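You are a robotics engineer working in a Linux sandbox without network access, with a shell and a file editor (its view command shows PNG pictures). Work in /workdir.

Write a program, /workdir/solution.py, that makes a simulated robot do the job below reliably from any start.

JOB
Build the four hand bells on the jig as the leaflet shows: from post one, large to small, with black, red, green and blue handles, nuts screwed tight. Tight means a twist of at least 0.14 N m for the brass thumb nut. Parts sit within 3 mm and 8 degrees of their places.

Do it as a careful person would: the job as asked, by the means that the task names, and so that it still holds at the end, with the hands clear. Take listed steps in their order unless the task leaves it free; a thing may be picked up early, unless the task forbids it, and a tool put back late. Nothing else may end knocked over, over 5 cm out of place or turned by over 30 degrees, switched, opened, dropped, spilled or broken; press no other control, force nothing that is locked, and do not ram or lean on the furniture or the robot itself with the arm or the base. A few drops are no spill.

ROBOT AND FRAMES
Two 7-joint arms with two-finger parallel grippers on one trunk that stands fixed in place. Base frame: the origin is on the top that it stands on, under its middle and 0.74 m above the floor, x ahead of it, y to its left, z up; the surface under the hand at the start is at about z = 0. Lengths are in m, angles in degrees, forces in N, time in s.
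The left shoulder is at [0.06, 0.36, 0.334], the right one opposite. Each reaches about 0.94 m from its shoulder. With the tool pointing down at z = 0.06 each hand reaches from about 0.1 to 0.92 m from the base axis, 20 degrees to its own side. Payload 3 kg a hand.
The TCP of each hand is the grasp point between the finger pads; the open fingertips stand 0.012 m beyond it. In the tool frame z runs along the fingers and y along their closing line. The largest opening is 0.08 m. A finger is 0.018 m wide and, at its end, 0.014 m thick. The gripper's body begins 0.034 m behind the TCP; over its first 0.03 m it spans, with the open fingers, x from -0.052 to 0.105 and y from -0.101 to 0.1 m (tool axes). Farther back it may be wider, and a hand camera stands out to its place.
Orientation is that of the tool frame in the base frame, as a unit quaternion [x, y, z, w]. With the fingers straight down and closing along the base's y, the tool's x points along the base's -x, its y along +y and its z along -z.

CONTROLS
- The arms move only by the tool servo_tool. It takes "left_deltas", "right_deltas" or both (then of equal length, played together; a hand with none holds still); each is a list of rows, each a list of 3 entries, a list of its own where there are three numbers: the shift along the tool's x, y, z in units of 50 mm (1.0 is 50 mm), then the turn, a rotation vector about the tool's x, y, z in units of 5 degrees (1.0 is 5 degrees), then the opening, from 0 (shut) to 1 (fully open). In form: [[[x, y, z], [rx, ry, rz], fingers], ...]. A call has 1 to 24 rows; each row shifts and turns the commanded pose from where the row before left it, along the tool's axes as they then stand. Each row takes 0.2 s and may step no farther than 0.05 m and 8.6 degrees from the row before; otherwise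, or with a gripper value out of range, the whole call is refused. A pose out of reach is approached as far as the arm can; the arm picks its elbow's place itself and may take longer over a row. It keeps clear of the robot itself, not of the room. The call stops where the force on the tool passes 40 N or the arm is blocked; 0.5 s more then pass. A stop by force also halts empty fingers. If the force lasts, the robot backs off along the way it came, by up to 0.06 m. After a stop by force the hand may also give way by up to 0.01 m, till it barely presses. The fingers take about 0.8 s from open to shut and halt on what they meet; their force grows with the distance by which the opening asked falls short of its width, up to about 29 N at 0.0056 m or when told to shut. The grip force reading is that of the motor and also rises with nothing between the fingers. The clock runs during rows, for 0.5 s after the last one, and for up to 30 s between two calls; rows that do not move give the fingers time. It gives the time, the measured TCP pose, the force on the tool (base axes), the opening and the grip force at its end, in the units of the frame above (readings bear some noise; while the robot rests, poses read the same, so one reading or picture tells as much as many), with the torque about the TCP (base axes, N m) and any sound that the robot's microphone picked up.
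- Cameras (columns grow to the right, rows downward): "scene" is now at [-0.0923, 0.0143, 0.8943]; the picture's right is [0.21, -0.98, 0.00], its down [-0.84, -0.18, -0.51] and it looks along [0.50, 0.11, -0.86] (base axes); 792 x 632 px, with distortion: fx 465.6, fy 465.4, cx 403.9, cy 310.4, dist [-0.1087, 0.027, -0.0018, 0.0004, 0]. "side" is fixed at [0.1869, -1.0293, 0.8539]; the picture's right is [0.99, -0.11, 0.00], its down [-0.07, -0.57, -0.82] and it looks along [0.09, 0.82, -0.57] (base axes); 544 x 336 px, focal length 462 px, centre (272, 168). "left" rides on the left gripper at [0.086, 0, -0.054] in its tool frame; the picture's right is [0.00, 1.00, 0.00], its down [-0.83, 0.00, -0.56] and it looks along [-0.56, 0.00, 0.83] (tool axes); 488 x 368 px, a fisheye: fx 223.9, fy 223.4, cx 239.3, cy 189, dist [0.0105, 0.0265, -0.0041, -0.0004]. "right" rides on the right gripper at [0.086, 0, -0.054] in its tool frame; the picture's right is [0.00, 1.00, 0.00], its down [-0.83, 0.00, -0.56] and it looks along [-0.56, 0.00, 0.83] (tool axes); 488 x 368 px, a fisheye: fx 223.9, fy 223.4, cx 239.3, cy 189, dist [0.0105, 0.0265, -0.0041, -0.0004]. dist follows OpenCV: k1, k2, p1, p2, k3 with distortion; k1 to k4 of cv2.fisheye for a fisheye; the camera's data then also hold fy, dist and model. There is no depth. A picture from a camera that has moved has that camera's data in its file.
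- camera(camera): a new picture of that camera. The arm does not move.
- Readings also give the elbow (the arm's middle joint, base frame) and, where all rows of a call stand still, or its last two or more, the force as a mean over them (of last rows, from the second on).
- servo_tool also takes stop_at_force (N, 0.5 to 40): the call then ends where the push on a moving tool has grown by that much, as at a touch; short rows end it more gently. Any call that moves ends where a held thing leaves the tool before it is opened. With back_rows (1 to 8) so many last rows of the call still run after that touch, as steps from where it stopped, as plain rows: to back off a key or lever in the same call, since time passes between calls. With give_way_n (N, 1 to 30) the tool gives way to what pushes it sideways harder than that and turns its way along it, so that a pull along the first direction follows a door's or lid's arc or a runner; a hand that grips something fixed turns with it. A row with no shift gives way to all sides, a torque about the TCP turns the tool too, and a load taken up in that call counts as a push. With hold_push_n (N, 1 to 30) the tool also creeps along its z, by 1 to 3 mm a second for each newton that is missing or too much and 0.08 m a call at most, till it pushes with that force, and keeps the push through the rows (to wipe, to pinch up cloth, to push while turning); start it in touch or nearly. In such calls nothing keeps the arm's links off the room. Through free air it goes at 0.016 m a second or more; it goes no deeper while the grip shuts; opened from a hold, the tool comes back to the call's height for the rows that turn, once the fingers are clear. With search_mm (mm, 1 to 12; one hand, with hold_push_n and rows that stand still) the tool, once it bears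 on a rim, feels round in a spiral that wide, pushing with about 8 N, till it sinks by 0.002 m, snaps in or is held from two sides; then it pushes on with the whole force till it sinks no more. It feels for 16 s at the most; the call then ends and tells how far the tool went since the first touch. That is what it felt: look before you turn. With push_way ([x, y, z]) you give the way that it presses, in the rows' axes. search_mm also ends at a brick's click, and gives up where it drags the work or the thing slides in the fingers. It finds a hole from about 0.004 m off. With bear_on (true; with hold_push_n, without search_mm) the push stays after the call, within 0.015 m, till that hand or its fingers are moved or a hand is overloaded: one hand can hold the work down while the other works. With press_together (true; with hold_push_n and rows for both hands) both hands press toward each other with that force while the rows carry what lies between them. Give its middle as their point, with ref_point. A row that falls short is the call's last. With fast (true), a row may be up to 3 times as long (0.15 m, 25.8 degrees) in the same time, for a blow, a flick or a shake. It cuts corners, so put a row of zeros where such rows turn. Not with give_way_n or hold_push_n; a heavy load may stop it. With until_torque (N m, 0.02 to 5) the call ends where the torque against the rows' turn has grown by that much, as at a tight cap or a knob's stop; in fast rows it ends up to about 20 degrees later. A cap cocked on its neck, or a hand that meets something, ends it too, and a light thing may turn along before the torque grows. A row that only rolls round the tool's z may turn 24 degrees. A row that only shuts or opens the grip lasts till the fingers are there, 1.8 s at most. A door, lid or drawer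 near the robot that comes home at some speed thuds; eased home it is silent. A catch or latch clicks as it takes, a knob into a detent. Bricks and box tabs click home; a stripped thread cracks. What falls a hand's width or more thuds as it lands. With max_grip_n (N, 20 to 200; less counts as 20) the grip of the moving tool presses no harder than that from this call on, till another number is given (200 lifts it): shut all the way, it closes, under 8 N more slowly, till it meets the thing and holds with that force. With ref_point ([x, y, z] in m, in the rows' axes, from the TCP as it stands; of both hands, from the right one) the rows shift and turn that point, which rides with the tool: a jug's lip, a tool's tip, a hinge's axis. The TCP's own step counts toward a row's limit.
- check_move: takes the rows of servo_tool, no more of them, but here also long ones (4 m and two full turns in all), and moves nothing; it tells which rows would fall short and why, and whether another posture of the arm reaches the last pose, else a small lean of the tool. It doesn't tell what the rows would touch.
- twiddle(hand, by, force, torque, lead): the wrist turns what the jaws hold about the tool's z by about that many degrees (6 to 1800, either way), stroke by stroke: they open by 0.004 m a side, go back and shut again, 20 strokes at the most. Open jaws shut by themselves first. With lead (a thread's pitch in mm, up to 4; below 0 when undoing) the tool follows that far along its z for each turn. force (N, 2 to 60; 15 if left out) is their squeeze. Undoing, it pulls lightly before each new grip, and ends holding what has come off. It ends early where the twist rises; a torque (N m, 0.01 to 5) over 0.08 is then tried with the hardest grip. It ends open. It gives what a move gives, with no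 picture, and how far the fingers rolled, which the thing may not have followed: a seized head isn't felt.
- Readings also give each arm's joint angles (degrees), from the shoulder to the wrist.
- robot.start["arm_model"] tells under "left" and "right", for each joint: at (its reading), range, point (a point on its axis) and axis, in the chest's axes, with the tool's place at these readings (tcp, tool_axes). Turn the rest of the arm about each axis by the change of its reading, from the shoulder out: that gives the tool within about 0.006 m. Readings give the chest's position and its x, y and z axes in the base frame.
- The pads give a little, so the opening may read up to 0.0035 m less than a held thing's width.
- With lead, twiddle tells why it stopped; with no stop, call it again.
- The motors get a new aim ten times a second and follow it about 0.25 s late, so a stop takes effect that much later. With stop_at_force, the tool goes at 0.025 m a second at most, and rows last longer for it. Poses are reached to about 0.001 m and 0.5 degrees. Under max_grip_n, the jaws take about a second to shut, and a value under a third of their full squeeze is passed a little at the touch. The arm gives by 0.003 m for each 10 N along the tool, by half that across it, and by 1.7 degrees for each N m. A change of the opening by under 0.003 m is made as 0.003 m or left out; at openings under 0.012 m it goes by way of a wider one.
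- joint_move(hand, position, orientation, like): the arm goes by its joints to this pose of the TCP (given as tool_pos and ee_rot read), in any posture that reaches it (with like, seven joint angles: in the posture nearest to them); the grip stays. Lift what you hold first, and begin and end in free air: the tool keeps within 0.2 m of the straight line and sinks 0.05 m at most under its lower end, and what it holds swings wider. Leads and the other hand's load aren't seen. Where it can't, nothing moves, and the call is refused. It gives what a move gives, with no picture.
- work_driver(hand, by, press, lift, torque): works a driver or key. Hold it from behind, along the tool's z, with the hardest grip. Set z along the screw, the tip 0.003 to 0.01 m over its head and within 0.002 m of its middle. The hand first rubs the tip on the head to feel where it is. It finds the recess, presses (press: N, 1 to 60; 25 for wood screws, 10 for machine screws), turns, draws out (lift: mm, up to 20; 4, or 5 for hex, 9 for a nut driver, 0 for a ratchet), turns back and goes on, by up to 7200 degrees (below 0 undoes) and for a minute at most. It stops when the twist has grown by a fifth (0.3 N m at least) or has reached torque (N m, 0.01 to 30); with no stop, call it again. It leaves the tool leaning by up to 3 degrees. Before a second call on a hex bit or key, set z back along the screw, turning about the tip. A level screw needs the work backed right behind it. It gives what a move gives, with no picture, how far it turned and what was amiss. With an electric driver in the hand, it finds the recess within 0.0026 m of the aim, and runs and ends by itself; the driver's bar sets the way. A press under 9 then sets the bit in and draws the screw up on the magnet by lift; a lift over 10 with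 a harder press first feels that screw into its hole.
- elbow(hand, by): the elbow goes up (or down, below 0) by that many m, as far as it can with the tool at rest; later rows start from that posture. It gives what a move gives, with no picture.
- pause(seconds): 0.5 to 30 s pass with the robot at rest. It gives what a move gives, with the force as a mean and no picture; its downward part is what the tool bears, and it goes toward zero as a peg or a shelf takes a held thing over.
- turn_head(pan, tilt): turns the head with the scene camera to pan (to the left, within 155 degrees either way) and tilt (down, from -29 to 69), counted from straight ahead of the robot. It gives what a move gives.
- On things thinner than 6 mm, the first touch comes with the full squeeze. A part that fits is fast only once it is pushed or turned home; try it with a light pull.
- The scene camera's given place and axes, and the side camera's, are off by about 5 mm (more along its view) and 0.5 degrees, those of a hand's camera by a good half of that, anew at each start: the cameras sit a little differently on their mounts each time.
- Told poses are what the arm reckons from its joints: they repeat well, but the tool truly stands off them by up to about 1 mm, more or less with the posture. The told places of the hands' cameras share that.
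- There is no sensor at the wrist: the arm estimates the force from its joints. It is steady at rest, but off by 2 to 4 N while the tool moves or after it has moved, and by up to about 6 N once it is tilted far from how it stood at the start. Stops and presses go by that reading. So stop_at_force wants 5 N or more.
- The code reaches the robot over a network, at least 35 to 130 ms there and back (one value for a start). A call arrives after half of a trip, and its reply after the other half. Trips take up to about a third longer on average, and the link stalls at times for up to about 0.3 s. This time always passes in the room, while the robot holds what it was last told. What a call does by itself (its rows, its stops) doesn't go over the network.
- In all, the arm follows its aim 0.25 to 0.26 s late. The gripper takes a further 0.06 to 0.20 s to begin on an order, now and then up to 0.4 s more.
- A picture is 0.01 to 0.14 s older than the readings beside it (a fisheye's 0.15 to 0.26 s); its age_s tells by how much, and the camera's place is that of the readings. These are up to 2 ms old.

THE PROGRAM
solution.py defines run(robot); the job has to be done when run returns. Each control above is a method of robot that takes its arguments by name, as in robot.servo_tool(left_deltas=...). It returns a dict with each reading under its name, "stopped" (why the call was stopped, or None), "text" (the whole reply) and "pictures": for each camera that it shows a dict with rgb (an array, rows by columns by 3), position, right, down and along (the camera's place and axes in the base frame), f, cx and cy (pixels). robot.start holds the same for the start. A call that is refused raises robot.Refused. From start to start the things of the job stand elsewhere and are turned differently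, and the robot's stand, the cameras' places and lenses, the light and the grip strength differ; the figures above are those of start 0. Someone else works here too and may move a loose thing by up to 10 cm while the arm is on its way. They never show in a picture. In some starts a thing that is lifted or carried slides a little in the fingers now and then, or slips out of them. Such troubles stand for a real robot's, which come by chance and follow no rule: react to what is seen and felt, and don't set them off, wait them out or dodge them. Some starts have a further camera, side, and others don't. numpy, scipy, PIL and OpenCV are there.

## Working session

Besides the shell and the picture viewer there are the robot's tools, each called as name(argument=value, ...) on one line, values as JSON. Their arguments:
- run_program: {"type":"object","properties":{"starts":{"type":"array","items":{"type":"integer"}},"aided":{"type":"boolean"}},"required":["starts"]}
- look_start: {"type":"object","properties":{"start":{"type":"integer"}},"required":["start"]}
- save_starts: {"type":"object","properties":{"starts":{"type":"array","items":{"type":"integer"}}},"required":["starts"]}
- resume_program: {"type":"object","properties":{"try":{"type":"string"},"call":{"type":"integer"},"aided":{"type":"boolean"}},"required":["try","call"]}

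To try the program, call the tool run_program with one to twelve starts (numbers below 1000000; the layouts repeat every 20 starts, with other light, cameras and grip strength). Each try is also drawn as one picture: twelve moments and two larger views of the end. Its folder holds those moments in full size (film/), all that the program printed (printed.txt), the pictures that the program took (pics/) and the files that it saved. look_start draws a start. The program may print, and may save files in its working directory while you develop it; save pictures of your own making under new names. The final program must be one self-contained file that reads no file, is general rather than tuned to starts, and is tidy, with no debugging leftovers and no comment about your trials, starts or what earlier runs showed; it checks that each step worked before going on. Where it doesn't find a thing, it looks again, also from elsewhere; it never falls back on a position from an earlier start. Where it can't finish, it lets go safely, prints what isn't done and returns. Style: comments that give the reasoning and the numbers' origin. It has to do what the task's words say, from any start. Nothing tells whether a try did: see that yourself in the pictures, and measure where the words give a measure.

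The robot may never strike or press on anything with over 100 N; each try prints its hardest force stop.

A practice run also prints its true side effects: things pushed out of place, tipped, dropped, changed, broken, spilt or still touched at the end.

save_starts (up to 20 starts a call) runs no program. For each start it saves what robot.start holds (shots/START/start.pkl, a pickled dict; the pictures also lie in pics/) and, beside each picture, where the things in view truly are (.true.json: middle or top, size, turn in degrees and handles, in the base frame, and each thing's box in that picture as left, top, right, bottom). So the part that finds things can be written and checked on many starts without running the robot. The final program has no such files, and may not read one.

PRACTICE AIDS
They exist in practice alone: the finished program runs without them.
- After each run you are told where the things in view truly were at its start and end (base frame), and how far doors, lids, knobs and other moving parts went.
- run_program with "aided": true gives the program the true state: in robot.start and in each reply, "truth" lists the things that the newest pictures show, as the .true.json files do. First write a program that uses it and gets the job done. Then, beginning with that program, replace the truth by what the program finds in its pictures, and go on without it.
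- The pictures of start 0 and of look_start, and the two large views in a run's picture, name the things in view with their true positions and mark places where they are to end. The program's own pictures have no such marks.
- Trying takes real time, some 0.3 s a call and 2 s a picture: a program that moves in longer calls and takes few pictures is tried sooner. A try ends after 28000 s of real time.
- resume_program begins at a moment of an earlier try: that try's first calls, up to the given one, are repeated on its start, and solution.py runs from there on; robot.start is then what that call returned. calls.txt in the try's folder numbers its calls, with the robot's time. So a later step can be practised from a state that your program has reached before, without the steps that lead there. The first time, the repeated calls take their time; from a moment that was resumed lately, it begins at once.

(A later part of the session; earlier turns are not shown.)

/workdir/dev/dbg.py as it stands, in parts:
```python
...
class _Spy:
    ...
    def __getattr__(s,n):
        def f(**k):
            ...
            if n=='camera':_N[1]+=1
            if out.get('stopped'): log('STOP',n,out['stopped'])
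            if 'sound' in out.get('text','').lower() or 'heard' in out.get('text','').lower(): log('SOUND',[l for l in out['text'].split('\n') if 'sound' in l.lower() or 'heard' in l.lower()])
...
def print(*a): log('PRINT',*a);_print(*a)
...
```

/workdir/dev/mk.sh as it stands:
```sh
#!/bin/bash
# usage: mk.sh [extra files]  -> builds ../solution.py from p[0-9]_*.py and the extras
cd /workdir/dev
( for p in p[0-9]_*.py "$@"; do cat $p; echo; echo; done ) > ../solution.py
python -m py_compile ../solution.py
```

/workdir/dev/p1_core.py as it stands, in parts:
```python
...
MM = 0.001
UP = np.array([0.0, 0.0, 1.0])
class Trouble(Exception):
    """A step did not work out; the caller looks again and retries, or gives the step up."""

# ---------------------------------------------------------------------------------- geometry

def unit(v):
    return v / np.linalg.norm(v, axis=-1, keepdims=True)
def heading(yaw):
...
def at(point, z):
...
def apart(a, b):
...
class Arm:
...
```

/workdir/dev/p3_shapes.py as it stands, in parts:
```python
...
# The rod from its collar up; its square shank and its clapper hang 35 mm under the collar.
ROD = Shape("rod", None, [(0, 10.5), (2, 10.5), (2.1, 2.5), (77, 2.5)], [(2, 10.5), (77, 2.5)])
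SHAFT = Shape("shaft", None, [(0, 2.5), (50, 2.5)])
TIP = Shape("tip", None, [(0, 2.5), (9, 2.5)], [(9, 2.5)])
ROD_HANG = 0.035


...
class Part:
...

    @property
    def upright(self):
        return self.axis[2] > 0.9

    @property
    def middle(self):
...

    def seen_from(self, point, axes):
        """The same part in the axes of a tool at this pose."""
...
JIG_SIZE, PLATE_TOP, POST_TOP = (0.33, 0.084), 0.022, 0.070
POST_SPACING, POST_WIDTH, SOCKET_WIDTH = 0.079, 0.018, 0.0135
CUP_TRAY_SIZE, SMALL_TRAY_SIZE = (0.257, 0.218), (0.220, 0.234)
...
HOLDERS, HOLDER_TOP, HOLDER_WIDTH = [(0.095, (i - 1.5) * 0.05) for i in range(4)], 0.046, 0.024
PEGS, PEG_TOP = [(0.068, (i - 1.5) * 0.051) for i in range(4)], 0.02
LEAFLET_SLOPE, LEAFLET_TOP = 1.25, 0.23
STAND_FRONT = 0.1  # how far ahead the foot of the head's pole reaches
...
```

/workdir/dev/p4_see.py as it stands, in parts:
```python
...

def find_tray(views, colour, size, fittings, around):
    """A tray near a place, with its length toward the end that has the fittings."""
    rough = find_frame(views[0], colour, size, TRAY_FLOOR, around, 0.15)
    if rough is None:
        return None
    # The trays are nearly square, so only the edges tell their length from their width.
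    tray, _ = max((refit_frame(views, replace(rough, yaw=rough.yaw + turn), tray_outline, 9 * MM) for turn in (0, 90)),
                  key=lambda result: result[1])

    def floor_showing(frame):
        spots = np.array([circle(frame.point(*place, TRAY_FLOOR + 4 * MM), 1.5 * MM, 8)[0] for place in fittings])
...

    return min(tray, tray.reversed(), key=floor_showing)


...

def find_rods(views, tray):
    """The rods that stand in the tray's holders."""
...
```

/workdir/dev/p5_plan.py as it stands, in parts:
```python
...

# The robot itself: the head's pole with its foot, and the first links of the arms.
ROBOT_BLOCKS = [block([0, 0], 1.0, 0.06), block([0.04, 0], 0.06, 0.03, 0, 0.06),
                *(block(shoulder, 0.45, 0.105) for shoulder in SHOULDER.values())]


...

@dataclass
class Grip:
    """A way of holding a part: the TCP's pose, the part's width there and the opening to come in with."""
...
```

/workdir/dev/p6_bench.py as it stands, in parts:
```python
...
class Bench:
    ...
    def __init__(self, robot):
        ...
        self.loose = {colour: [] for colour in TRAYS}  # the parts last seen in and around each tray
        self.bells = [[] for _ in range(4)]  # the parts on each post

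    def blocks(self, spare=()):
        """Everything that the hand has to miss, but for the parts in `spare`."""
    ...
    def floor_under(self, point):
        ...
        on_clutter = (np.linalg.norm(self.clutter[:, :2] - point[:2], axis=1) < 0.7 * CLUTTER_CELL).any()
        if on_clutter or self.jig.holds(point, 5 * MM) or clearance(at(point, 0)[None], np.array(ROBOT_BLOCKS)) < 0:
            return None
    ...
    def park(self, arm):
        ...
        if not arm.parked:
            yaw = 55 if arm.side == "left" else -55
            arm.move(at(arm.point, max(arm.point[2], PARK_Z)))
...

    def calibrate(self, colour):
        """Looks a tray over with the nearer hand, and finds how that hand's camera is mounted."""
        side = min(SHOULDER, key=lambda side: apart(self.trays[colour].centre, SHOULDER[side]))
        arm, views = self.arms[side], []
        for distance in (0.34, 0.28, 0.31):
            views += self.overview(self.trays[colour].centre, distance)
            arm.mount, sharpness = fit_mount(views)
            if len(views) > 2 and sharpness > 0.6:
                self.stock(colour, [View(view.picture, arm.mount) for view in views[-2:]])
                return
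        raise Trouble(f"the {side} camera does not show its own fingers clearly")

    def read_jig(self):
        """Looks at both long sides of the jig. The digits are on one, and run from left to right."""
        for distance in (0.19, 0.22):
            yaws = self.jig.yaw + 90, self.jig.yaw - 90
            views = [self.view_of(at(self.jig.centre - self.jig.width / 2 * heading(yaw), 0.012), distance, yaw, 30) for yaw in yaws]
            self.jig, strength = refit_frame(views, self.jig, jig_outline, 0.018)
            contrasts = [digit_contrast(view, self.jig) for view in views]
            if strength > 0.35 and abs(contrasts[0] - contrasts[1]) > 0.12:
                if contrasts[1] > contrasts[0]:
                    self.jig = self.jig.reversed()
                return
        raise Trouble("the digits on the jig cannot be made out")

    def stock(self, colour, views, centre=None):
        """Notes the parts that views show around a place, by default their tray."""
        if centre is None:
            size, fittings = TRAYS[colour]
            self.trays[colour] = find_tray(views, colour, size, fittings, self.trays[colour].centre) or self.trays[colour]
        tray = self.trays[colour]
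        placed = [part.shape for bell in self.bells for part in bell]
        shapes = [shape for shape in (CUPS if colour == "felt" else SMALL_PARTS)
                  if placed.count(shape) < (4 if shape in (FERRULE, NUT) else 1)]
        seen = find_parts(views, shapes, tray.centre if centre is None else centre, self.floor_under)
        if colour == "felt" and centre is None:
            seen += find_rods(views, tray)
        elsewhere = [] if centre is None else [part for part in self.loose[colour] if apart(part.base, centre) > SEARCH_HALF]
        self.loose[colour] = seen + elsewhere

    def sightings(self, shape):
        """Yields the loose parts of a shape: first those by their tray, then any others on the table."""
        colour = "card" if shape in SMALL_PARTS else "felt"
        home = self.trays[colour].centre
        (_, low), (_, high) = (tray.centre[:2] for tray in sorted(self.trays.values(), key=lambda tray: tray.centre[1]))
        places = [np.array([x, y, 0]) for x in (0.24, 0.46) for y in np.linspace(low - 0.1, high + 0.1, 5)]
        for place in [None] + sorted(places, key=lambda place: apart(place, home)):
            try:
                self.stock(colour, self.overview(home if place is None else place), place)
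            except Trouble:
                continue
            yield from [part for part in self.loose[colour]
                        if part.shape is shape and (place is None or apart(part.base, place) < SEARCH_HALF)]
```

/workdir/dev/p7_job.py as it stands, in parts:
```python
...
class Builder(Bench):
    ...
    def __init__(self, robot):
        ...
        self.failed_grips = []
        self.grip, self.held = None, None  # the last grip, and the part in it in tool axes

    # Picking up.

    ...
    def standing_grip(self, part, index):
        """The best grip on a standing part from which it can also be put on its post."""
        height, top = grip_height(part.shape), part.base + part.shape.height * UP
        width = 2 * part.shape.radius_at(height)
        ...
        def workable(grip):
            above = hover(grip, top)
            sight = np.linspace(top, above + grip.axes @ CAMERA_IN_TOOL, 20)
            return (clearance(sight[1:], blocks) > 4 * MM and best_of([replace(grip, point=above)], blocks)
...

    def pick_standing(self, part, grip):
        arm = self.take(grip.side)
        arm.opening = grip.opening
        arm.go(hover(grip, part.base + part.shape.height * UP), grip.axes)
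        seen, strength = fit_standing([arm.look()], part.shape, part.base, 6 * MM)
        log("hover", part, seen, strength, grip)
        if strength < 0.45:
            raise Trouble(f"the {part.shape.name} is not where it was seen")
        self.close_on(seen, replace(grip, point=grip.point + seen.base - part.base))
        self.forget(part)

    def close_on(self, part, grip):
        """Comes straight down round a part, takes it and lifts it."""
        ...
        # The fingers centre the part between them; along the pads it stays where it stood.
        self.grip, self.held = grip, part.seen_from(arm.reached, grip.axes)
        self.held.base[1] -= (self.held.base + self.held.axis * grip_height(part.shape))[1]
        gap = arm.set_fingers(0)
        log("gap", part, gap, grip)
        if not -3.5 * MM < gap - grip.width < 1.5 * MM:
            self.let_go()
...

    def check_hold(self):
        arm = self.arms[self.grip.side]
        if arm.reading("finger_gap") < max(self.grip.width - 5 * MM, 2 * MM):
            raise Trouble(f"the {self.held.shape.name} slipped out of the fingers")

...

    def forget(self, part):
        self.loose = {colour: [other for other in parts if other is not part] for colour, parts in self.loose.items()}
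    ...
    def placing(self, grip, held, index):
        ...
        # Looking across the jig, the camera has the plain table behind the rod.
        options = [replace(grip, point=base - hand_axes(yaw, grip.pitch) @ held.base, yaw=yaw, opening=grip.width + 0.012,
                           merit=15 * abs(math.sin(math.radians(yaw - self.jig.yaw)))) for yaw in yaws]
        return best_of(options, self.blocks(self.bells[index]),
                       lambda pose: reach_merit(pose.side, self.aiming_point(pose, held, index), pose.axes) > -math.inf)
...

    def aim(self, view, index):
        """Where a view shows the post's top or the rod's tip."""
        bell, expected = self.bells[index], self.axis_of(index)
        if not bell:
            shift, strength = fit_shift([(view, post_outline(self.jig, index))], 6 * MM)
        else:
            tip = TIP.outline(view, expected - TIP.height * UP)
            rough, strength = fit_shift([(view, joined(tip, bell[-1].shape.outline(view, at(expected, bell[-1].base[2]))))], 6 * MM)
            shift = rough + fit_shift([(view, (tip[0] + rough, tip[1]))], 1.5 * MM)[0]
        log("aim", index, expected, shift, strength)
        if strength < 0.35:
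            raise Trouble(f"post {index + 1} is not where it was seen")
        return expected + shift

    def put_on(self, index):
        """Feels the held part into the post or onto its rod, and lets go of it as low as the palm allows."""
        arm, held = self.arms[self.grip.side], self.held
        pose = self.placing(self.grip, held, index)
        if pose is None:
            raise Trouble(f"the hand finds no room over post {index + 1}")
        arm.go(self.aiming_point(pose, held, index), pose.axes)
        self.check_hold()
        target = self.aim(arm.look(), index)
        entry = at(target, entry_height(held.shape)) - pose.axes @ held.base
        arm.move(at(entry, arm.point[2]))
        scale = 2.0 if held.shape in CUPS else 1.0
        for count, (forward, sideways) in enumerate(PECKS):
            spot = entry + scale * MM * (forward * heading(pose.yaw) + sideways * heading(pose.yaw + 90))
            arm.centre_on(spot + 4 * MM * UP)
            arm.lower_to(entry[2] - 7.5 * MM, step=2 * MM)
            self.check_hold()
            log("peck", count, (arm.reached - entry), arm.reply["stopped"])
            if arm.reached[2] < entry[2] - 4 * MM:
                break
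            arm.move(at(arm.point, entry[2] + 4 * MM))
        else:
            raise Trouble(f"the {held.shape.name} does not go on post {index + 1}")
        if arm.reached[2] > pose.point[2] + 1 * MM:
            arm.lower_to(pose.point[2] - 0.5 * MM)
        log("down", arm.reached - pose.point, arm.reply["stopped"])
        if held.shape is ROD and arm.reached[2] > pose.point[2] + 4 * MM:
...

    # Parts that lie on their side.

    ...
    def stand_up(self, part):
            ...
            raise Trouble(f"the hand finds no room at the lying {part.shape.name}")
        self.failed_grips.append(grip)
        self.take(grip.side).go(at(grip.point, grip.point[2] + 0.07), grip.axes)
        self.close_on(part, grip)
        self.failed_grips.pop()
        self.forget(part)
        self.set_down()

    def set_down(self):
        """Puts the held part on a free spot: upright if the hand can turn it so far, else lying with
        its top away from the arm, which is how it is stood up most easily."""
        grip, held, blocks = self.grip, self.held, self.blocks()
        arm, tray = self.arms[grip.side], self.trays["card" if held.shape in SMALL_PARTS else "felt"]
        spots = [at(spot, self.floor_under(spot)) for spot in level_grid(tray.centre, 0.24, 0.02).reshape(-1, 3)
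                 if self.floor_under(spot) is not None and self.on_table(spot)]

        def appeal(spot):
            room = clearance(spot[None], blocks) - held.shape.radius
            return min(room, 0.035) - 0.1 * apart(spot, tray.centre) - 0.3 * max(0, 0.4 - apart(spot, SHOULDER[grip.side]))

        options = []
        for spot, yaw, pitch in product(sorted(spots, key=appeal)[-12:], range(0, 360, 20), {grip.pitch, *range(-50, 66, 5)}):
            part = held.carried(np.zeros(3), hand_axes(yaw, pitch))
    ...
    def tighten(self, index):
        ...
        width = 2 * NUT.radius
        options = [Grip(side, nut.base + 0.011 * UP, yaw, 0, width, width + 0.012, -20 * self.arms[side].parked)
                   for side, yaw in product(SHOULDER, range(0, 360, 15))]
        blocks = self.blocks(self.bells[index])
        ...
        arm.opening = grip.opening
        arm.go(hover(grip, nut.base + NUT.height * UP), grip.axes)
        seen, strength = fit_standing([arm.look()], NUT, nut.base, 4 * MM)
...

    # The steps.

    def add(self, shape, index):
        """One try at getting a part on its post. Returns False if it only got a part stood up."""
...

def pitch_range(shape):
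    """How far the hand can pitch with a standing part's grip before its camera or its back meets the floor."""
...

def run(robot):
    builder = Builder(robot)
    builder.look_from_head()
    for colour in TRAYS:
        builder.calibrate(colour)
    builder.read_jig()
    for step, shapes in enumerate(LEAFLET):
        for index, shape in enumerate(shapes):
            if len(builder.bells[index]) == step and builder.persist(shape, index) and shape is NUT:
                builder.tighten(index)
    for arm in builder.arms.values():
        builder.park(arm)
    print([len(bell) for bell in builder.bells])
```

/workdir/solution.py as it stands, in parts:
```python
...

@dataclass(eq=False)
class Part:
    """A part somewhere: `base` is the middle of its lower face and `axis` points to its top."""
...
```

View /workdir/dev/a.png

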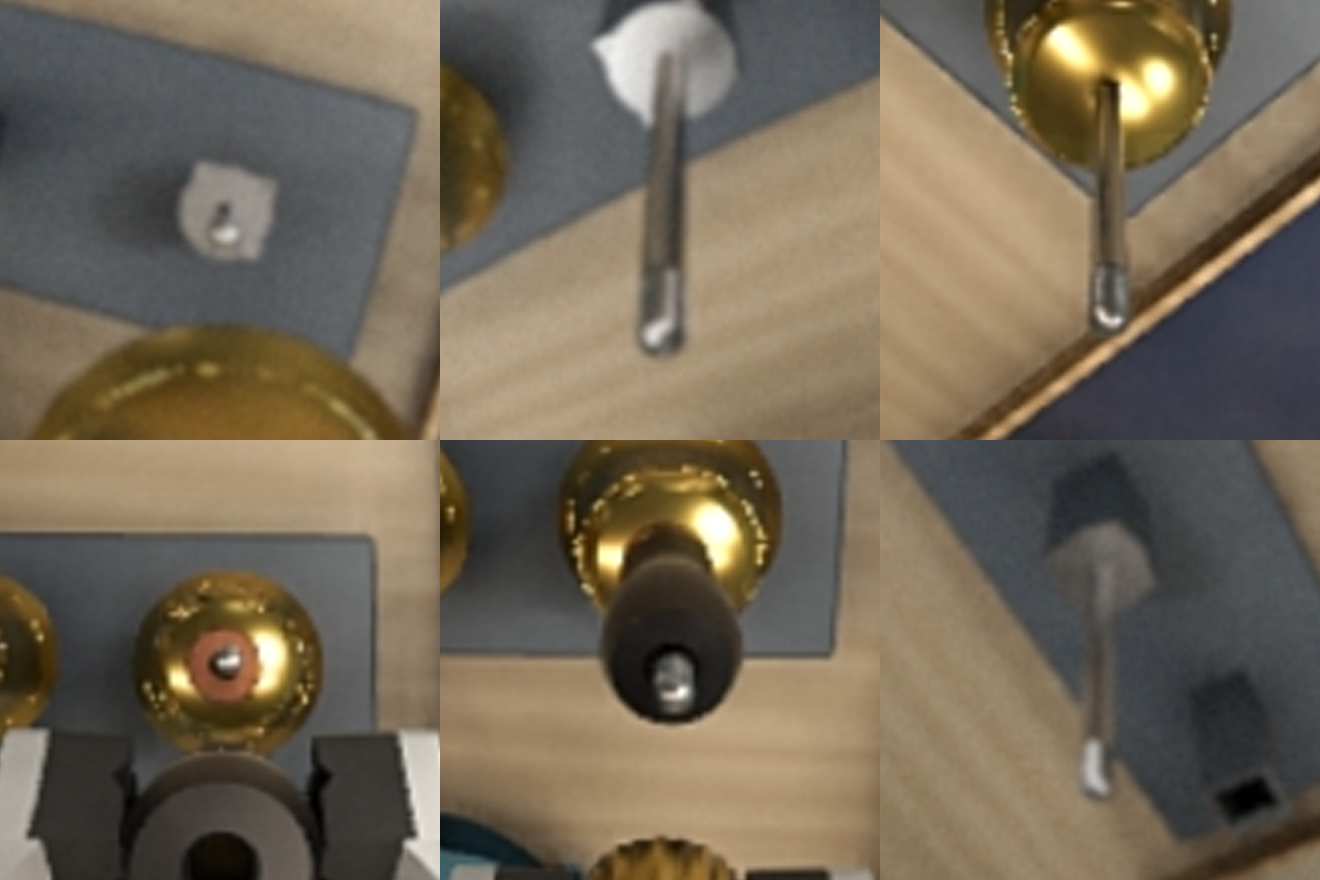

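```bash
cd /workdir/runs; ls; grep -l -i "twist" */printed.txt; grep -h -i -B1 -A12 "twist" $(grep -l -i "twist" */printed.txt | tail -1) | cut -c1-400 | head -70; grep -n twiddle */calls.txt | cut -c1-220 | head -20
```

```text
002_start0
003_start12
004_start12
005_start0
006_start0
007_start0
008_start0
009_start0
010_start0
011_start0
011_start13
012_start0
012_start12
012_start13
012_start16
012_start3
012_start7
012_start8
013_start0
014_start0
009_start0/printed.txt
strokes: 5
 454.3 r twiddle    [294.1  72.4 150.3]  F [0.8, -0.1, -0.9] T [-0.02, 0.08, 0.06] gap 0.0317 0.0 q [-38 -45 100 135  61  53  64] ['fingers rolled: 28.0', 'strokes: 2', 'stopped: the twist at the wrist rose to the torque asked for']
p: 0.0562
left_grasp_force: 0.0
left_joint angles: [-11.2, -24.3, -3.0, 156.8, -1.5, 47.2, -13.1]
left_elbow: [0.0051, 0.354, 0.6562]
right_tool_pos: [0.2941, 0.0724, 0.1503]
right_ee_rot: [0.369, 0.929, 0.012, -0.003]
right_ft_force: [0.8, -0.1, -0.9]
right_mean force: [0.86, -0.14, -0.81]
right_torque: [-0.02, 0.08, 0.06]
right_finger_gap: 0.0317
right_grasp_force: 0.0
right_joint angles: [-37.7, -45.0, 99.9, 135.1, 60.9, 53.4, 63.9]
--
strokes: 2
stopped: the twist at the wrist rose to the torque asked for
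009_start0/calls.txt:250:250 345.8 s twiddle
009_start0/calls.txt:252:252 393.4 s twiddle
009_start0/calls.txt:254:254 440.5 s twiddle
009_start0/calls.txt:256:256 454.3 s twiddle
010_start0/calls.txt:250:250 345.8 s twiddle
010_start0/calls.txt:252:252 393.4 s twiddle
010_start0/calls.txt:254:254 440.5 s twiddle
010_start0/calls.txt:256:256 454.3 s twiddle
```

```bash
cd /workdir/dev; cp -r /workdir/dev /workdir/dev_bak_ctx3 2>/dev/null; python - <<'E'
import re
def sub(f,a,b,n=1):
    s=open(f).read(); assert s.count(a)>=1,(f,a); open(f,'w').write(s.replace(a,b) if n==0 else s.replace(a,b,n))
sub('p3_shapes.py','''    Shape''' if 0 else '''ROD = Shape("rod", None, [(0, 10.5), (2, 10.5), (2.1, 2.5), (77, 2.5)], [(2, 10.5), (77, 2.5)])
SHAFT = Shape("shaft", None, [(0, 2.5), (50, 2.5)])
TIP = Shape("tip", None, [(0, 2.5), (9, 2.5)], [(9, 2.5)])
ROD_HANG = 0.035
''','''ROD = Shape("rod", None, [(0, 10.5), (2, 10.5), (2.1, 2.5), (75.5, 2.5), (77, 1.2)], [(2, 10.5)])
ROD_HANG = 0.035


def shaft_outline(view, tip, length):
    """The edges of the last stretch of a standing rod, up to its rounded tip."""
    shaft = Shape("shaft", None, [(0, 2.5), (length / MM - 1.5, 2.5), (length / MM, 1.2)])
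    return shaft.outline(view, tip - length * UP)
''')
sub('p3_shapes.py','= 0.079, 0.018','= 0.078, 0.018')
sub('p3_shapes.py','range(4)], 0.02\n','range(4)], 0.021\n')
sub('p4_see.py','''def find_tray(views, colour, size, fittings, around):
    """A tray near a place, with its length toward the end that has the fittings."""
    rough = find_frame(views[0], colour, size, TRAY_FLOOR, around, 0.15)
    if rough is None:
        return None
    # The trays are nearly square, so only the edges tell their length from their width.
    tray, _ = max((refit_frame(views, replace(rough, yaw=rough.yaw + turn), tray_outline, 9 * MM) for turn in (0, 90)),
                  key=lambda result: result[1])
''','''def find_tray(views, colour, size, fittings, around):
    """A tray near a place, with its length toward the end that has the fittings, and the strength
    of its edges."""
    roughs = [rough for view in views if (rough := find_frame(view, colour, size, TRAY_FLOOR, around, 0.15))]
    if not roughs:
        return None, 0.0
    # The trays are nearly square, so only the edges tell their length from their width.
    tray, strength = max((refit_frame(views, replace(rough, yaw=rough.yaw + turn), tray_outline, 9 * MM)
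                          for rough in roughs for turn in (0, 90)), key=lambda result: result[1])
''')
sub('p4_see.py','''    return min(tray, tray.reversed(), key=floor_showing)
''','''    return min(tray, tray.reversed(), key=floor_showing), strength
''')
s=open('p4_see.py').read()
s=s[:s.index('def find_rods')]+'''def socket_light(views, top):
    """The log brightness at the top of a post or holder: an empty socket is all but black."""
    return np.mean([view.sample(view.tint[..., 2].copy(), circle(top, 3 * MM, 12)[0]) for view in views])


def find_rods(views, tray):
    """The rods that stand in the tray's holders."""
    rods = []
    for place in HOLDERS:
        rod, _ = fit_standing(views, ROD, tray.point(*place, HOLDER_TOP), 4 * MM)
        strength = fit_shift([(view, shaft_outline(view, rod.top, 0.05)) for view in views], 1 * MM)[1]
        log("rod", strength, socket_light(views, tray.point(*place, HOLDER_TOP)))
        if strength > 0.28:
            rods.append(rod)
    return rods
'''
open('p4_see.py','w').write(s)
sub('p3_shapes.py','''    def seen_from(self''','''    @property
    def top(self):
        return self.base + self.axis * self.shape.height

    def seen_from(self''')
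E
cat > t.py <<'E'
from show import *
d='013_start0'
jig=Frame(np.array([.2955,.191,0]),-90,*JIG_SIZE)
for n,c in ((15,(295.5,305.8,70)),(20,(296,228.2,70)),(25,(295.2,152.2,70)),(16,(295.2,306,70)),(21,(295.8,228.4,70)),(26,(295.3,151.3,70)),(36,(295.3,151.3,70)),(26,(295.3,73.5,70))):
    v=view(d,n);c=np.array(c)*MM
    print(n,round(socket_light([v],c),2),fit_standing([v],ROD,c,3*MM)[1],fit_shift([(v,shaft_outline(v,c+.077*UP,.05))],3*MM))
for n in (12,17,22,27,37):
    vs=[view(d,n),view(d,n+1)]
    t,st=find_tray(vs,'felt',*TRAYS['felt'],np.array([.335,.495,0]));print(t.centre*1e3,t.yaw,st)
    log=lambda *a:print('  ',np.array(a[1:]),end='')
    import lib;lib.log=log
    find_rods(vs,t);print()
E
python t.py
```

```text
15 -1.88 0.38557745068457816 (array([-0., -0.,  0.]), np.float64(0.2795944962936436))
20 -1.99 0.25282149314989777 (array([-0.,  0.,  0.]), np.float64(0.21037298494641513))
25 -2.05 0.295014671321484 (array([0., 0., 0.]), np.float64(0.25191644358374277))
16 -0.16 0.5626718758692429 (array([-0., -0.,  0.]), np.float64(0.5897027234805977))
21 -0.16 0.434643512304767 (array([-0.,  0.,  0.]), np.float64(0.39427104009113045))
26 -0.25 0.3655361086328516 (array([0., 0., 0.]), np.float64(0.32275868053094486))
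36 -0.19 0.40853592592861526 (array([0., 0., 0.]), np.float64(0.36081849561286583))
26 -2.24 0.25275569874860915 (array([-0.,  0.,  0.]), np.float64(0.240966273462802))
[336.5 494.5   0. ] 1.1102230246251565e-16 0.6254710470128864
   [0.57 0.08]   [0.56 0.14]   [0.54 0.03]   [ 0.45 -0.27]
[334.5 494.5   0. ] 1.1102230246251565e-16 0.5943822664375117
   [ 0.16 -1.39]   [ 0.5  -0.44]   [ 0.52 -0.43]   [ 0.58 -0.46]
[334.5 494.5   0. ] 0.20000000000000007 0.6020569635321743
   [ 0.17 -1.38]   [ 0.12 -1.52]   [ 0.53 -0.4 ]   [ 0.59 -0.45]
[334.5 494.    0. ] 0.20000000000000007 0.6132731387757853
   [ 0.17 -1.37]   [ 0.12 -1.57]   [ 0.16 -1.72]   [ 0.56 -0.48]
[334.5 494.5   0. ] 1.1102230246251565e-16 0.6196855077061816
   [ 0.16 -1.34]   [ 0.12 -1.53]   [ 0.15 -1.68]   [ 0.2  -1.59]
```

```bash
cd /workdir/dev; python - <<'E'
def sub(f,a,b):
    s=open(f).read(); assert s.count(a)==1,(f,a,s.count(a)); open(f,'w').write(s.replace(a,b))
def cut(f,a,b,new):
    s=open(f).read(); i=s.index(a); j=s.index(b,i) if b else len(s); open(f,'w').write(s[:i]+new+s[j:])
cut('p4_see.py','def socket_light',None,'''def socket_covered(views, top):
    """Whether a rod's collar covers the socket of a post or holder. An empty socket has under a
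    quarter of the table's brightness, and a collar over a half."""
    light = np.mean([view.sample(view.tint[..., 2].copy(), circle(top, 3 * MM, 12)[0]) for view in views])
    log("socket", light)
    return light > math.log(0.38)


def find_rods(views, tray):
    """The rods that stand in the tray's holders."""
    rods = [fit_standing(views, ROD, tray.point(*place, HOLDER_TOP), 4 * MM)[0] for place in HOLDERS]
    return [rod for rod in rods if socket_covered(views, rod.base)
            and fit_shift([(view, shaft_outline(view, rod.top, 0.05)) for view in views], 1 * MM)[1] > 0.22]


def recognise(view, part, reach):
    """The standing part as a close view shows it, up to `reach` from where it is expected, or None."""
    seen, strength = fit_standing([view], part.shape, part.base, reach)
    if part.shape is ROD:
        log("recognise", part, seen, strength)
        return seen if socket_covered([view], seen.base) and strength > 0.25 else None
    crown = seen.base + 0.8 * part.shape.height * UP
    share = view.sample(likeness(view, part.shape.colour), level_grid(crown, 0.5 * part.shape.radius, 1 * MM)).mean()
    log("recognise", part, seen, strength, share)
    # Bright metal may mirror away its colour, but then its edges are sharp.
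    return seen if strength > 0.3 and (share > 0.25 or (part.shape is FERRULE and strength > 0.6)) else None
''')
sub('p5_plan.py','''# The robot itself: the head's pole with its foot, and the first links of the arms.
ROBOT_BLOCKS = [block([0, 0], 1.0, 0.06), block([0.04, 0], 0.06, 0.03, 0, 0.06),
                *(block(shoulder, 0.45, 0.105) for shoulder in SHOULDER.values())]
''','''# The robot itself: the head's pole with its foot, and the shoulders. A shoulder is widest across
# its arm, and the arm that is not at work is parked at PARK_YAW.
PARK_YAW = {"left": 55, "right": -55}
ROBOT_BLOCKS = [block([0, 0], 1.0, 0.06), block([0.04, 0], 0.06, 0.03, 0, 0.06),
                *(block(SHOULDER[side], 0.45, 0.1, yaw + 90, 0.1) for side, yaw in PARK_YAW.items())]
''')
sub('p6_bench.py','yaw = 55 if arm.side == "left" else -55','yaw = PARK_YAW[arm.side]')
sub('p6_bench.py','''        if on_clutter or self.jig.holds(point, 5 * MM) or clearance(at(point, 0)[None], np.array(ROBOT_BLOCKS)) < 0:''',
'''        if on_clutter or self.jig.holds(point, 5 * MM) or clearance(at(point, 0)[None], np.array(ROBOT_BLOCKS)) < -0.02:''')
cut('p6_bench.py','    def calibrate','    def read_jig','''    def calibrate(self, colour):
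        """Looks a tray over with the nearer hand, and finds how that hand's camera is mounted."""
        side = min(SHOULDER, key=lambda side: apart(self.trays[colour].centre, SHOULDER[side]))
        arm, views = self.arms[side], []
        for distance in (0.34, 0.28, 0.31, 0.26):
            aimed_at = self.trays[colour].centre
            views += self.overview(aimed_at, distance)
            arm.mount, sharpness = fit_mount(views)
            latest = [View(view.picture, arm.mount) for view in views[-2:]]
            found = self.refit_tray(colour, latest) and apart(self.trays[colour].centre, aimed_at) < 0.03
            log("calibrate", sharpness, found)
            if found and len(views) > 2 and sharpness > 0.6:
                self.stock(colour, latest)
                return
        raise Trouble(f"the {side} camera does not show the tray and its own fingers clearly")

    def refit_tray(self, colour, views):
        """Notes where views show a tray. Returns whether they do."""
        tray, strength = find_tray(views, colour, *TRAYS[colour], self.trays[colour].centre)
        log("tray", strength)
        if strength > 0.3:
            self.trays[colour] = tray
        return strength > 0.3

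''')
cut('p6_bench.py','    def stock',None,'''    def stock(self, colour, views, centre=None):
        """Notes the parts that views show around a place, by default their tray."""
        tray = self.trays[colour]
        placed = [part.shape for bell in self.bells for part in bell]
        shapes = [shape for shape in (CUPS if colour == "felt" else SMALL_PARTS)
                  if placed.count(shape) < (4 if shape in (FERRULE, NUT) else 1)]
        seen = find_parts(views, shapes, tray.centre if centre is None else centre, self.floor_under)
        if colour == "felt" and centre is None:
            seen += find_rods(views, tray)
        elsewhere = [] if centre is None else [part for part in self.loose[colour] if apart(part.base, centre) > SEARCH_HALF]
        self.loose[colour] = seen + elsewhere

    def sightings(self, shape):
        """Yields the loose parts of a shape: first those by their tray, then any others on the table.
        Standing parts come before lying ones, and parts that have given trouble come last."""
        colour = "card" if shape in SMALL_PARTS else "felt"
        home = self.trays[colour].centre
        low, high = sorted(tray.centre[1] for tray in self.trays.values())
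        places = [np.array([x, y, 0]) for x in (0.24, 0.46) for y in np.linspace(low - 0.1, high + 0.1, 5)]
        for place in [None] + sorted(places, key=lambda place: apart(place, home)):
            try:
                views = self.overview(home if place is None else place)
            except Trouble:
                continue
            if place is None:
                self.refit_tray(colour, views)
            self.stock(colour, views, place)
            parts = [part for part in self.loose[colour] if part.shape is shape and self.failures_at(part) < 4
                     and (place is None or apart(part.base, place) < SEARCH_HALF)]
            yield from sorted(parts, key=lambda part: (self.failures_at(part), not part.upright))

    def failures_at(self, part):
        return sum(apart(part.middle, old.middle) < 0.008 and old.shape is part.shape for old in self.failed_parts)
''')
sub('p6_bench.py','''  # the parts on each post
''','''  # the parts on each post
        self.failed_parts = []  # one entry for each time that a loose part could not be picked up
''')
f='p7_job.py'
cut(f,'    def pick_standing','    def close_on','''    def pick_standing(self, part, grip):
        arm = self.take(grip.side)
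        arm.opening = grip.opening
        arm.go(hover(grip, part.top), grip.axes)
        log("hover", grip)
        seen = recognise(arm.look(), part, 6 * MM)
        if seen is None:
            raise Trouble(f"the {part.shape.name} is not where it was seen")
        self.close_on(seen, replace(grip, point=grip.point + seen.base - part.base))
        self.forget(part)

''')
sub(f,'height, top = grip_height(part.shape), part.base + part.shape.height * UP','height = grip_height(part.shape)')
sub(f,'''            above = hover(grip, top)
            sight = np.linspace(top,''','''            above = hover(grip, part.top)
            sight = np.linspace(part.top,''')
sub(f,"if not -3.5 * MM < gap - grip.width < 1.5 * MM:","if not -3.5 * MM < gap - grip.width < 2.5 * MM:")
sub(f,'''    def forget(self''','''    def put_back(self):
        """Returns the held part to where it was taken from."""
        arm = self.arms[self.grip.side]
        arm.go(self.grip.point + (0.06 + ROD_HANG) * UP, self.grip.axes)
        arm.lower_to(self.grip.point[2])
        self.let_go()
        arm.move(at(arm.point, TRAVEL_Z))

    def forget(self''')
sub(f,'''        options = [replace(grip, point=base - hand_axes(yaw, grip.pitch) @ held.base, yaw=yaw, opening=grip.width + 0.012,
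                           merit=15 * abs(math.sin(math.radians(yaw - self.jig.yaw)))) for yaw in yaws]
''','''        options = [self.untried(replace(grip, point=base - hand_axes(yaw, grip.pitch) @ held.base, yaw=yaw, opening=grip.width + 0.012,
                                        merit=15 * abs(math.sin(math.radians(yaw - self.jig.yaw))))) for yaw in yaws]
''')
cut(f,'    def aim(self','    # Parts that lie','''    def aim(self, view, index):
        """Where a view shows the post's top or the rod's tip."""
        bell, expected = self.bells[index], self.axis_of(index)
        if bell:
            last = replace(bell[-1], base=at(expected, bell[-1].base[2]))
            outline = last.shape.outline(view, last.base)
            if last.shape is not ROD:
                outline = joined(outline, shaft_outline(view, expected, ROD_TIP - last.top[2]))
        else:
            outline = post_outline(self.jig, index)
        shift, strength = fit_shift([(view, outline)], 6 * MM)
        log("aim", index, expected, shift, strength)
        if strength < 0.25:
            raise Trouble(f"post {index + 1} is not where it was seen")
        if not bell and socket_covered([view], expected + shift):
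            raise Trouble(f"something covers the socket of post {index + 1}")
        return expected + shift

    def put_on(self, index):
        """Feels the held part into the post or onto its rod, and lets go of it as low as the palm allows."""
        arm, held = self.arms[self.grip.side], self.held
        pose = self.placing(self.grip, held, index)
        if pose is None:
            raise Trouble(f"the hand finds no room over post {index + 1}")
        log("pose", pose)
        self.failed_grips.append(pose)
        arm.go(self.aiming_point(pose, held, index), pose.axes)
        self.check_hold()
        target = self.aim(arm.look(), index)
        entry = at(target, entry_height(held.shape)) - pose.axes @ held.base
        arm.move(at(entry, arm.point[2]))
        scale = 2.0 if held.shape in CUPS else 1.0
        for count, (forward, sideways) in enumerate(PECKS):
            spot = entry + scale * MM * (forward * heading(pose.yaw) + sideways * heading(pose.yaw + 90))
            arm.centre_on(spot + 4 * MM * UP)
            arm.lower_to(entry[2] - 7.5 * MM, step=2 * MM)
            self.check_hold()
            log("peck", count, (arm.reached - entry), arm.reading("finger_gap"))
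            if arm.reached[2] < entry[2] - 4 * MM:
                break
            arm.move(at(arm.point, entry[2] + 4 * MM))
        else:
            raise Trouble(f"the {held.shape.name} does not go on post {index + 1}")
        if arm.reached[2] > pose.point[2] + 1 * MM:
            arm.lower_to(pose.point[2] - 0.5 * MM)
        log("down", arm.reached - pose.point)
        if held.shape is ROD and arm.reached[2] > pose.point[2] + 4 * MM:
            raise Trouble(f"the rod does not go home in post {index + 1}")
        self.let_go()
        self.failed_grips.pop()
        above = hover(pose, at(target, ROD_TIP + (NUT.height if held.shape is NUT else 0)))
        arm.move(at(arm.point, above[2]))
        arm.move(above)
        if not self.confirm(held.shape, index, arm.look()):
            raise Trouble(f"the {held.shape.name} does not show on post {index + 1}")

    def confirm(self, shape, index, view):
        """Whether a view shows a part in its place on a bell; if so, it is noted there."""
        seen = recognise(view, Part(shape, at(self.axis_of(index), home_height(shape)), UP), 6 * MM if shape is ROD else 3 * MM)
        if seen:
            self.bells[index].append(seen)
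        return seen is not None

    def inspect(self, shape, index):
        """Looks at a post from two more sides for a part that may have gone on it unseen."""
        target = at(self.axis_of(index), home_height(shape) + shape.height / 2)
        return any(self.confirm(shape, index, self.view_of(target, 0.17, self.jig.yaw + turn, 25)) for turn in (90, -90))

''')
cut(f,'        arm.go(hover(grip, nut.base + NUT.height','    # The steps.','''        self.failed_grips.append(grip)
        arm.go(hover(grip, nut.top), grip.axes)
        log("hover", grip)
        seen = recognise(arm.look(), nut, 4 * MM)
        if seen is None:
            raise Trouble(f"the nut does not show on post {index + 1}")
        arm.move(at(seen.base, arm.point[2]))
        if not arm.lower_to(grip.point[2]):
            raise Trouble(f"a finger met the nut on post {index + 1}")
        for _ in range(6):
            arm.reply = self.robot.twiddle(hand=arm.side, by=900, lead=THREAD_PITCH_MM, torque=NUT_TORQUE)
            log("twiddle", {k: v for k, v in arm.reply.items() if not k.startswith(("left", "right", "chest", "text", "truth", "head"))}, arm.reached, arm.reading("torque"))
            if arm.reply["stopped"]:
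                break
        arm.take_stock()
        arm.set_fingers(grip.opening)
        arm.move(at(arm.point, TRAVEL_Z))
        self.failed_grips.pop()
        self.tight[index] = True

''')
sub(f,'''        options = [Grip(side, nut.base + 0.011 * UP, yaw, 0, width, width + 0.012, -20 * self.arms[side].parked)
''','''        options = [self.untried(Grip(side, nut.base + 0.011 * UP, yaw, 0, width, width + 0.012, -20 * self.arms[side].parked))
''')
sub(f,'''        self.grip, self.held = None, None  # the last grip, and the part in it in tool axes
''','''        self.grip, self.held = None, None  # the last grip, and the part in it in tool axes
        self.tight = [False] * 4
''')
cut(f,'    def add(self','def pitch_range','''    def fetch(self, shape, index):
        """Gets a standing part into a hand; a lying one is stood up and then looked for again."""
        for part in self.sightings(shape):
            grip = self.standing_grip(part, index) if part.upright else self.lying_grip(part)
            log("chosen", part, grip)
            if grip:
                self.failed_parts.append(part)
                self.failed_grips.append(grip)
                if part.upright:
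                    self.pick_standing(part, grip)
                else:
                    self.stand_up(part)
                self.failed_parts.pop()
                self.failed_grips.remove(grip)
                return
        raise Missing(f"no {shape.name} is to be seen within reach")

    def recover(self):
        """Lifts the hands clear after a step went wrong, and notes if a held part is gone."""
        for arm in self.arms.values():
            arm.move(at(arm.point, max(arm.point[2], TRAVEL_Z)))
        if self.held and not self.holding():
            self.held = None

    def add(self, shape, index):
        """Puts a part on its post, with new looks and other grips after each setback."""
        tries_in_hand, doubtful, searches = 0, False, 0
        for _ in range(14):
            try:
                if self.held and tries_in_hand < 3 and self.stood:
                    tries_in_hand, doubtful = tries_in_hand + 1, True
                    self.put_on(index)
                    return
                if self.held:
                    self.put_back()
                if doubtful and self.inspect(shape, index):
                    return
                tries_in_hand, doubtful = 0, False
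                self.fetch(shape, index)
            except Trouble as trouble:
                print(f"{trouble}; trying again")
                self.recover()
                searches += isinstance(trouble, Missing)
                if searches == 2:
                    break
        if self.held:
            self.put_back()


''')
sub(f,'''    def check_hold(self):
        arm = self.arms[self.grip.side]
        if arm.reading("finger_gap") < max(self.grip.width - 5 * MM, 2 * MM):
''','''    def holding(self):
        return self.arms[self.grip.side].reading("finger_gap") > max(self.grip.width - 5 * MM, 2 * MM)

    def check_hold(self):
        if not self.holding():
''')
sub(f,'''        self.grip, self.held = grip, part.seen_from(arm.reached, grip.axes)
''','''        self.grip, self.held, self.stood = grip, part.seen_from(arm.reached, grip.axes), part.upright
''')
sub(f,'''        self.tight = [False] * 4
''','''        self.stood = False  # whether that part stood when it was taken
        self.tight = [False] * 4
''')
cut(f,'def run(robot)',None,'''def run(robot):
    builder = Builder(robot)
    builder.look_from_head()
    for colour in TRAYS:
        builder.calibrate(colour)
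    builder.read_jig()
    for step, shapes in enumerate(LEAFLET):
        for index, shape in enumerate(shapes):
            if len(builder.bells[index]) == step:
                builder.add(shape, index)
            for _ in range(3):
                if len(builder.bells[index]) == len(LEAFLET) and not builder.tight[index]:
                    try:
                        builder.tighten(index)
                    except Trouble as trouble:
                        print(trouble)
                        builder.recover()
    for arm in builder.arms.values():
        builder.park(arm)
    print([len(bell) for bell in builder.bells], builder.tight)
''')
sub('p1_core.py','''

# ---------------------------------------------------------------------------------- geometry''','''

class Missing(Trouble):
    """A search of the whole table found no part that a hand can take."""


# ---------------------------------------------------------------------------------- geometry''')
sub('p5_plan.py','''@dataclass
class Grip''','''@dataclass(eq=False)
class Grip''')
sub('dbg.py',"log('STOP',n,out['stopped'])","log('STOP',n,out['stopped'][:110].replace('the force on the tool changed by as much as was asked; the commanded pose now','touch')[:70])")
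E
./mk.sh dbg.py; python -m pyflakes ../solution.py 2>/dev/null
```

```text
(no output)
```

run_program(starts=[0], aided=true)

```text
start 0: the program ran to its end; ended at 1991 s after 1360 calls; force stops 0; side effects: none; picture: runs/015_start0/film.png
truly, at the start (base frame, m): hand bell jig middle [0.295, 0.19, 0.035], turned -90.0 degrees; clapper rod middle [0.43, 0.57, 0.078], turned -90.0 degrees; bell cup middle [0.35, 0.447, 0.031], turned 90.0 degrees; copper ferrule middle [0.301, -0.051, 0.011], turned -50.0 degrees; black bell handle middle [0.232, -0.25, 0.026], turned 118.0 degrees; clapper rod middle [0.43, 0.52, 0.078], turned -90.0 degrees; bell cup middle [0.28, 0.526, 0.029], turned 17.0 degrees; copper ferrule middle [0.355, -0.078, 0.011], turned -146.0 degrees; red bell handle middle [0.41, -0.063, 0.032], turned -92.0 degrees; clapper rod middle [0.43, 0.47, 0.078], turned -90.0 degrees; bell cup middle [0.35, 0.543, 0.027], turned 90.0 degrees; copper ferrule middle [0.305, -0.131, 0.011], turned -7.0 degrees; green bell handle middle [0.369, -0.211, 0.032], turned 7.0 degrees; clapper rod middle [0.43, 0.42, 0.078], turned -90.0 degrees; bell cup middle [0.235, 0.421, 0.025], turned 58.0 degrees; copper ferrule middle [0.204, -0.189, 0.005], turned -171.0 degrees
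truly, at the end (base frame, m): hand bell jig middle [0.295, 0.19, 0.035], turned -90.0 degrees; clapper rod middle [0.295, 0.073, 0.102], turned -90.0 degrees; bell cup middle [0.294, 0.307, 0.051], turned -176.0 degrees; copper ferrule middle [0.294, 0.152, 0.08], turned 48.0 degrees; black bell handle middle [0.295, 0.306, 0.111], turned 65.0 degrees; clapper rod middle [0.295, 0.152, 0.102], turned -90.0 degrees; bell cup middle [0.296, 0.23, 0.052], turned -77.0 degrees; copper ferrule middle [0.294, 0.307, 0.08], turned 138.0 degrees; red bell handle middle [0.295, 0.23, 0.111], turned -132.0 degrees; clapper rod middle [0.295, 0.229, 0.102], turned -5.0 degrees; bell cup middle [0.295, 0.152, 0.055], turned 47.0 degrees; copper ferrule middle [0.295, 0.23, 0.08], turned 9.0 degrees; green bell handle middle [0.295, 0.152, 0.111], turned 135.0 degrees; clapper rod middle [0.295, 0.307, 0.102], turned 0.0 degrees; bell cup middle [0.295, 0.073, 0.057], turned -7.0 degrees; copper ferrule middle [0.204, -0.189, 0.005], turned -171.0 degrees
no rod is to be seen within reach; trying again
the ferrule is not where it was seen; trying again
the ferrule is not where it was seen; trying again
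the ferrule is not where it was seen; trying again
the ferrule is not where it was seen; trying again
the ferrule does not lie as it seemed to; trying again
the ferrule does not lie as it seemed to; trying again
the ferrule does not lie as it seemed to; trying again
the ferrule does not lie as it seemed to; trying again
no ferrule is to be seen within reach; trying again
no ferrule is to be seen within reach; trying again
no hand can turn the nut on post 1
no hand can turn the nut on post 1
no hand can turn the nut on post 1
the right arm was stopped: stopped in row 2 (right hand): the held thing left the tool; the commanded pose is now the measured one; trying again
the right arm was stopped: stopped in row 2 (right hand): the held thing left the tool; the commanded pose is now the measured one; trying again
the right arm was stopped: stopped in row 2 (right hand): the held thing left the tool; the commanded pose is now the measured one; trying again
the right arm was stopped: stopped in row 3 (right hand): the held thing left the tool; the commanded pose is now the measured one; trying again
no nut is to be seen within reach; trying again
no nut is to be seen within reach; trying again
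[5, 5, 4, 2] [False, True, False, False]
```

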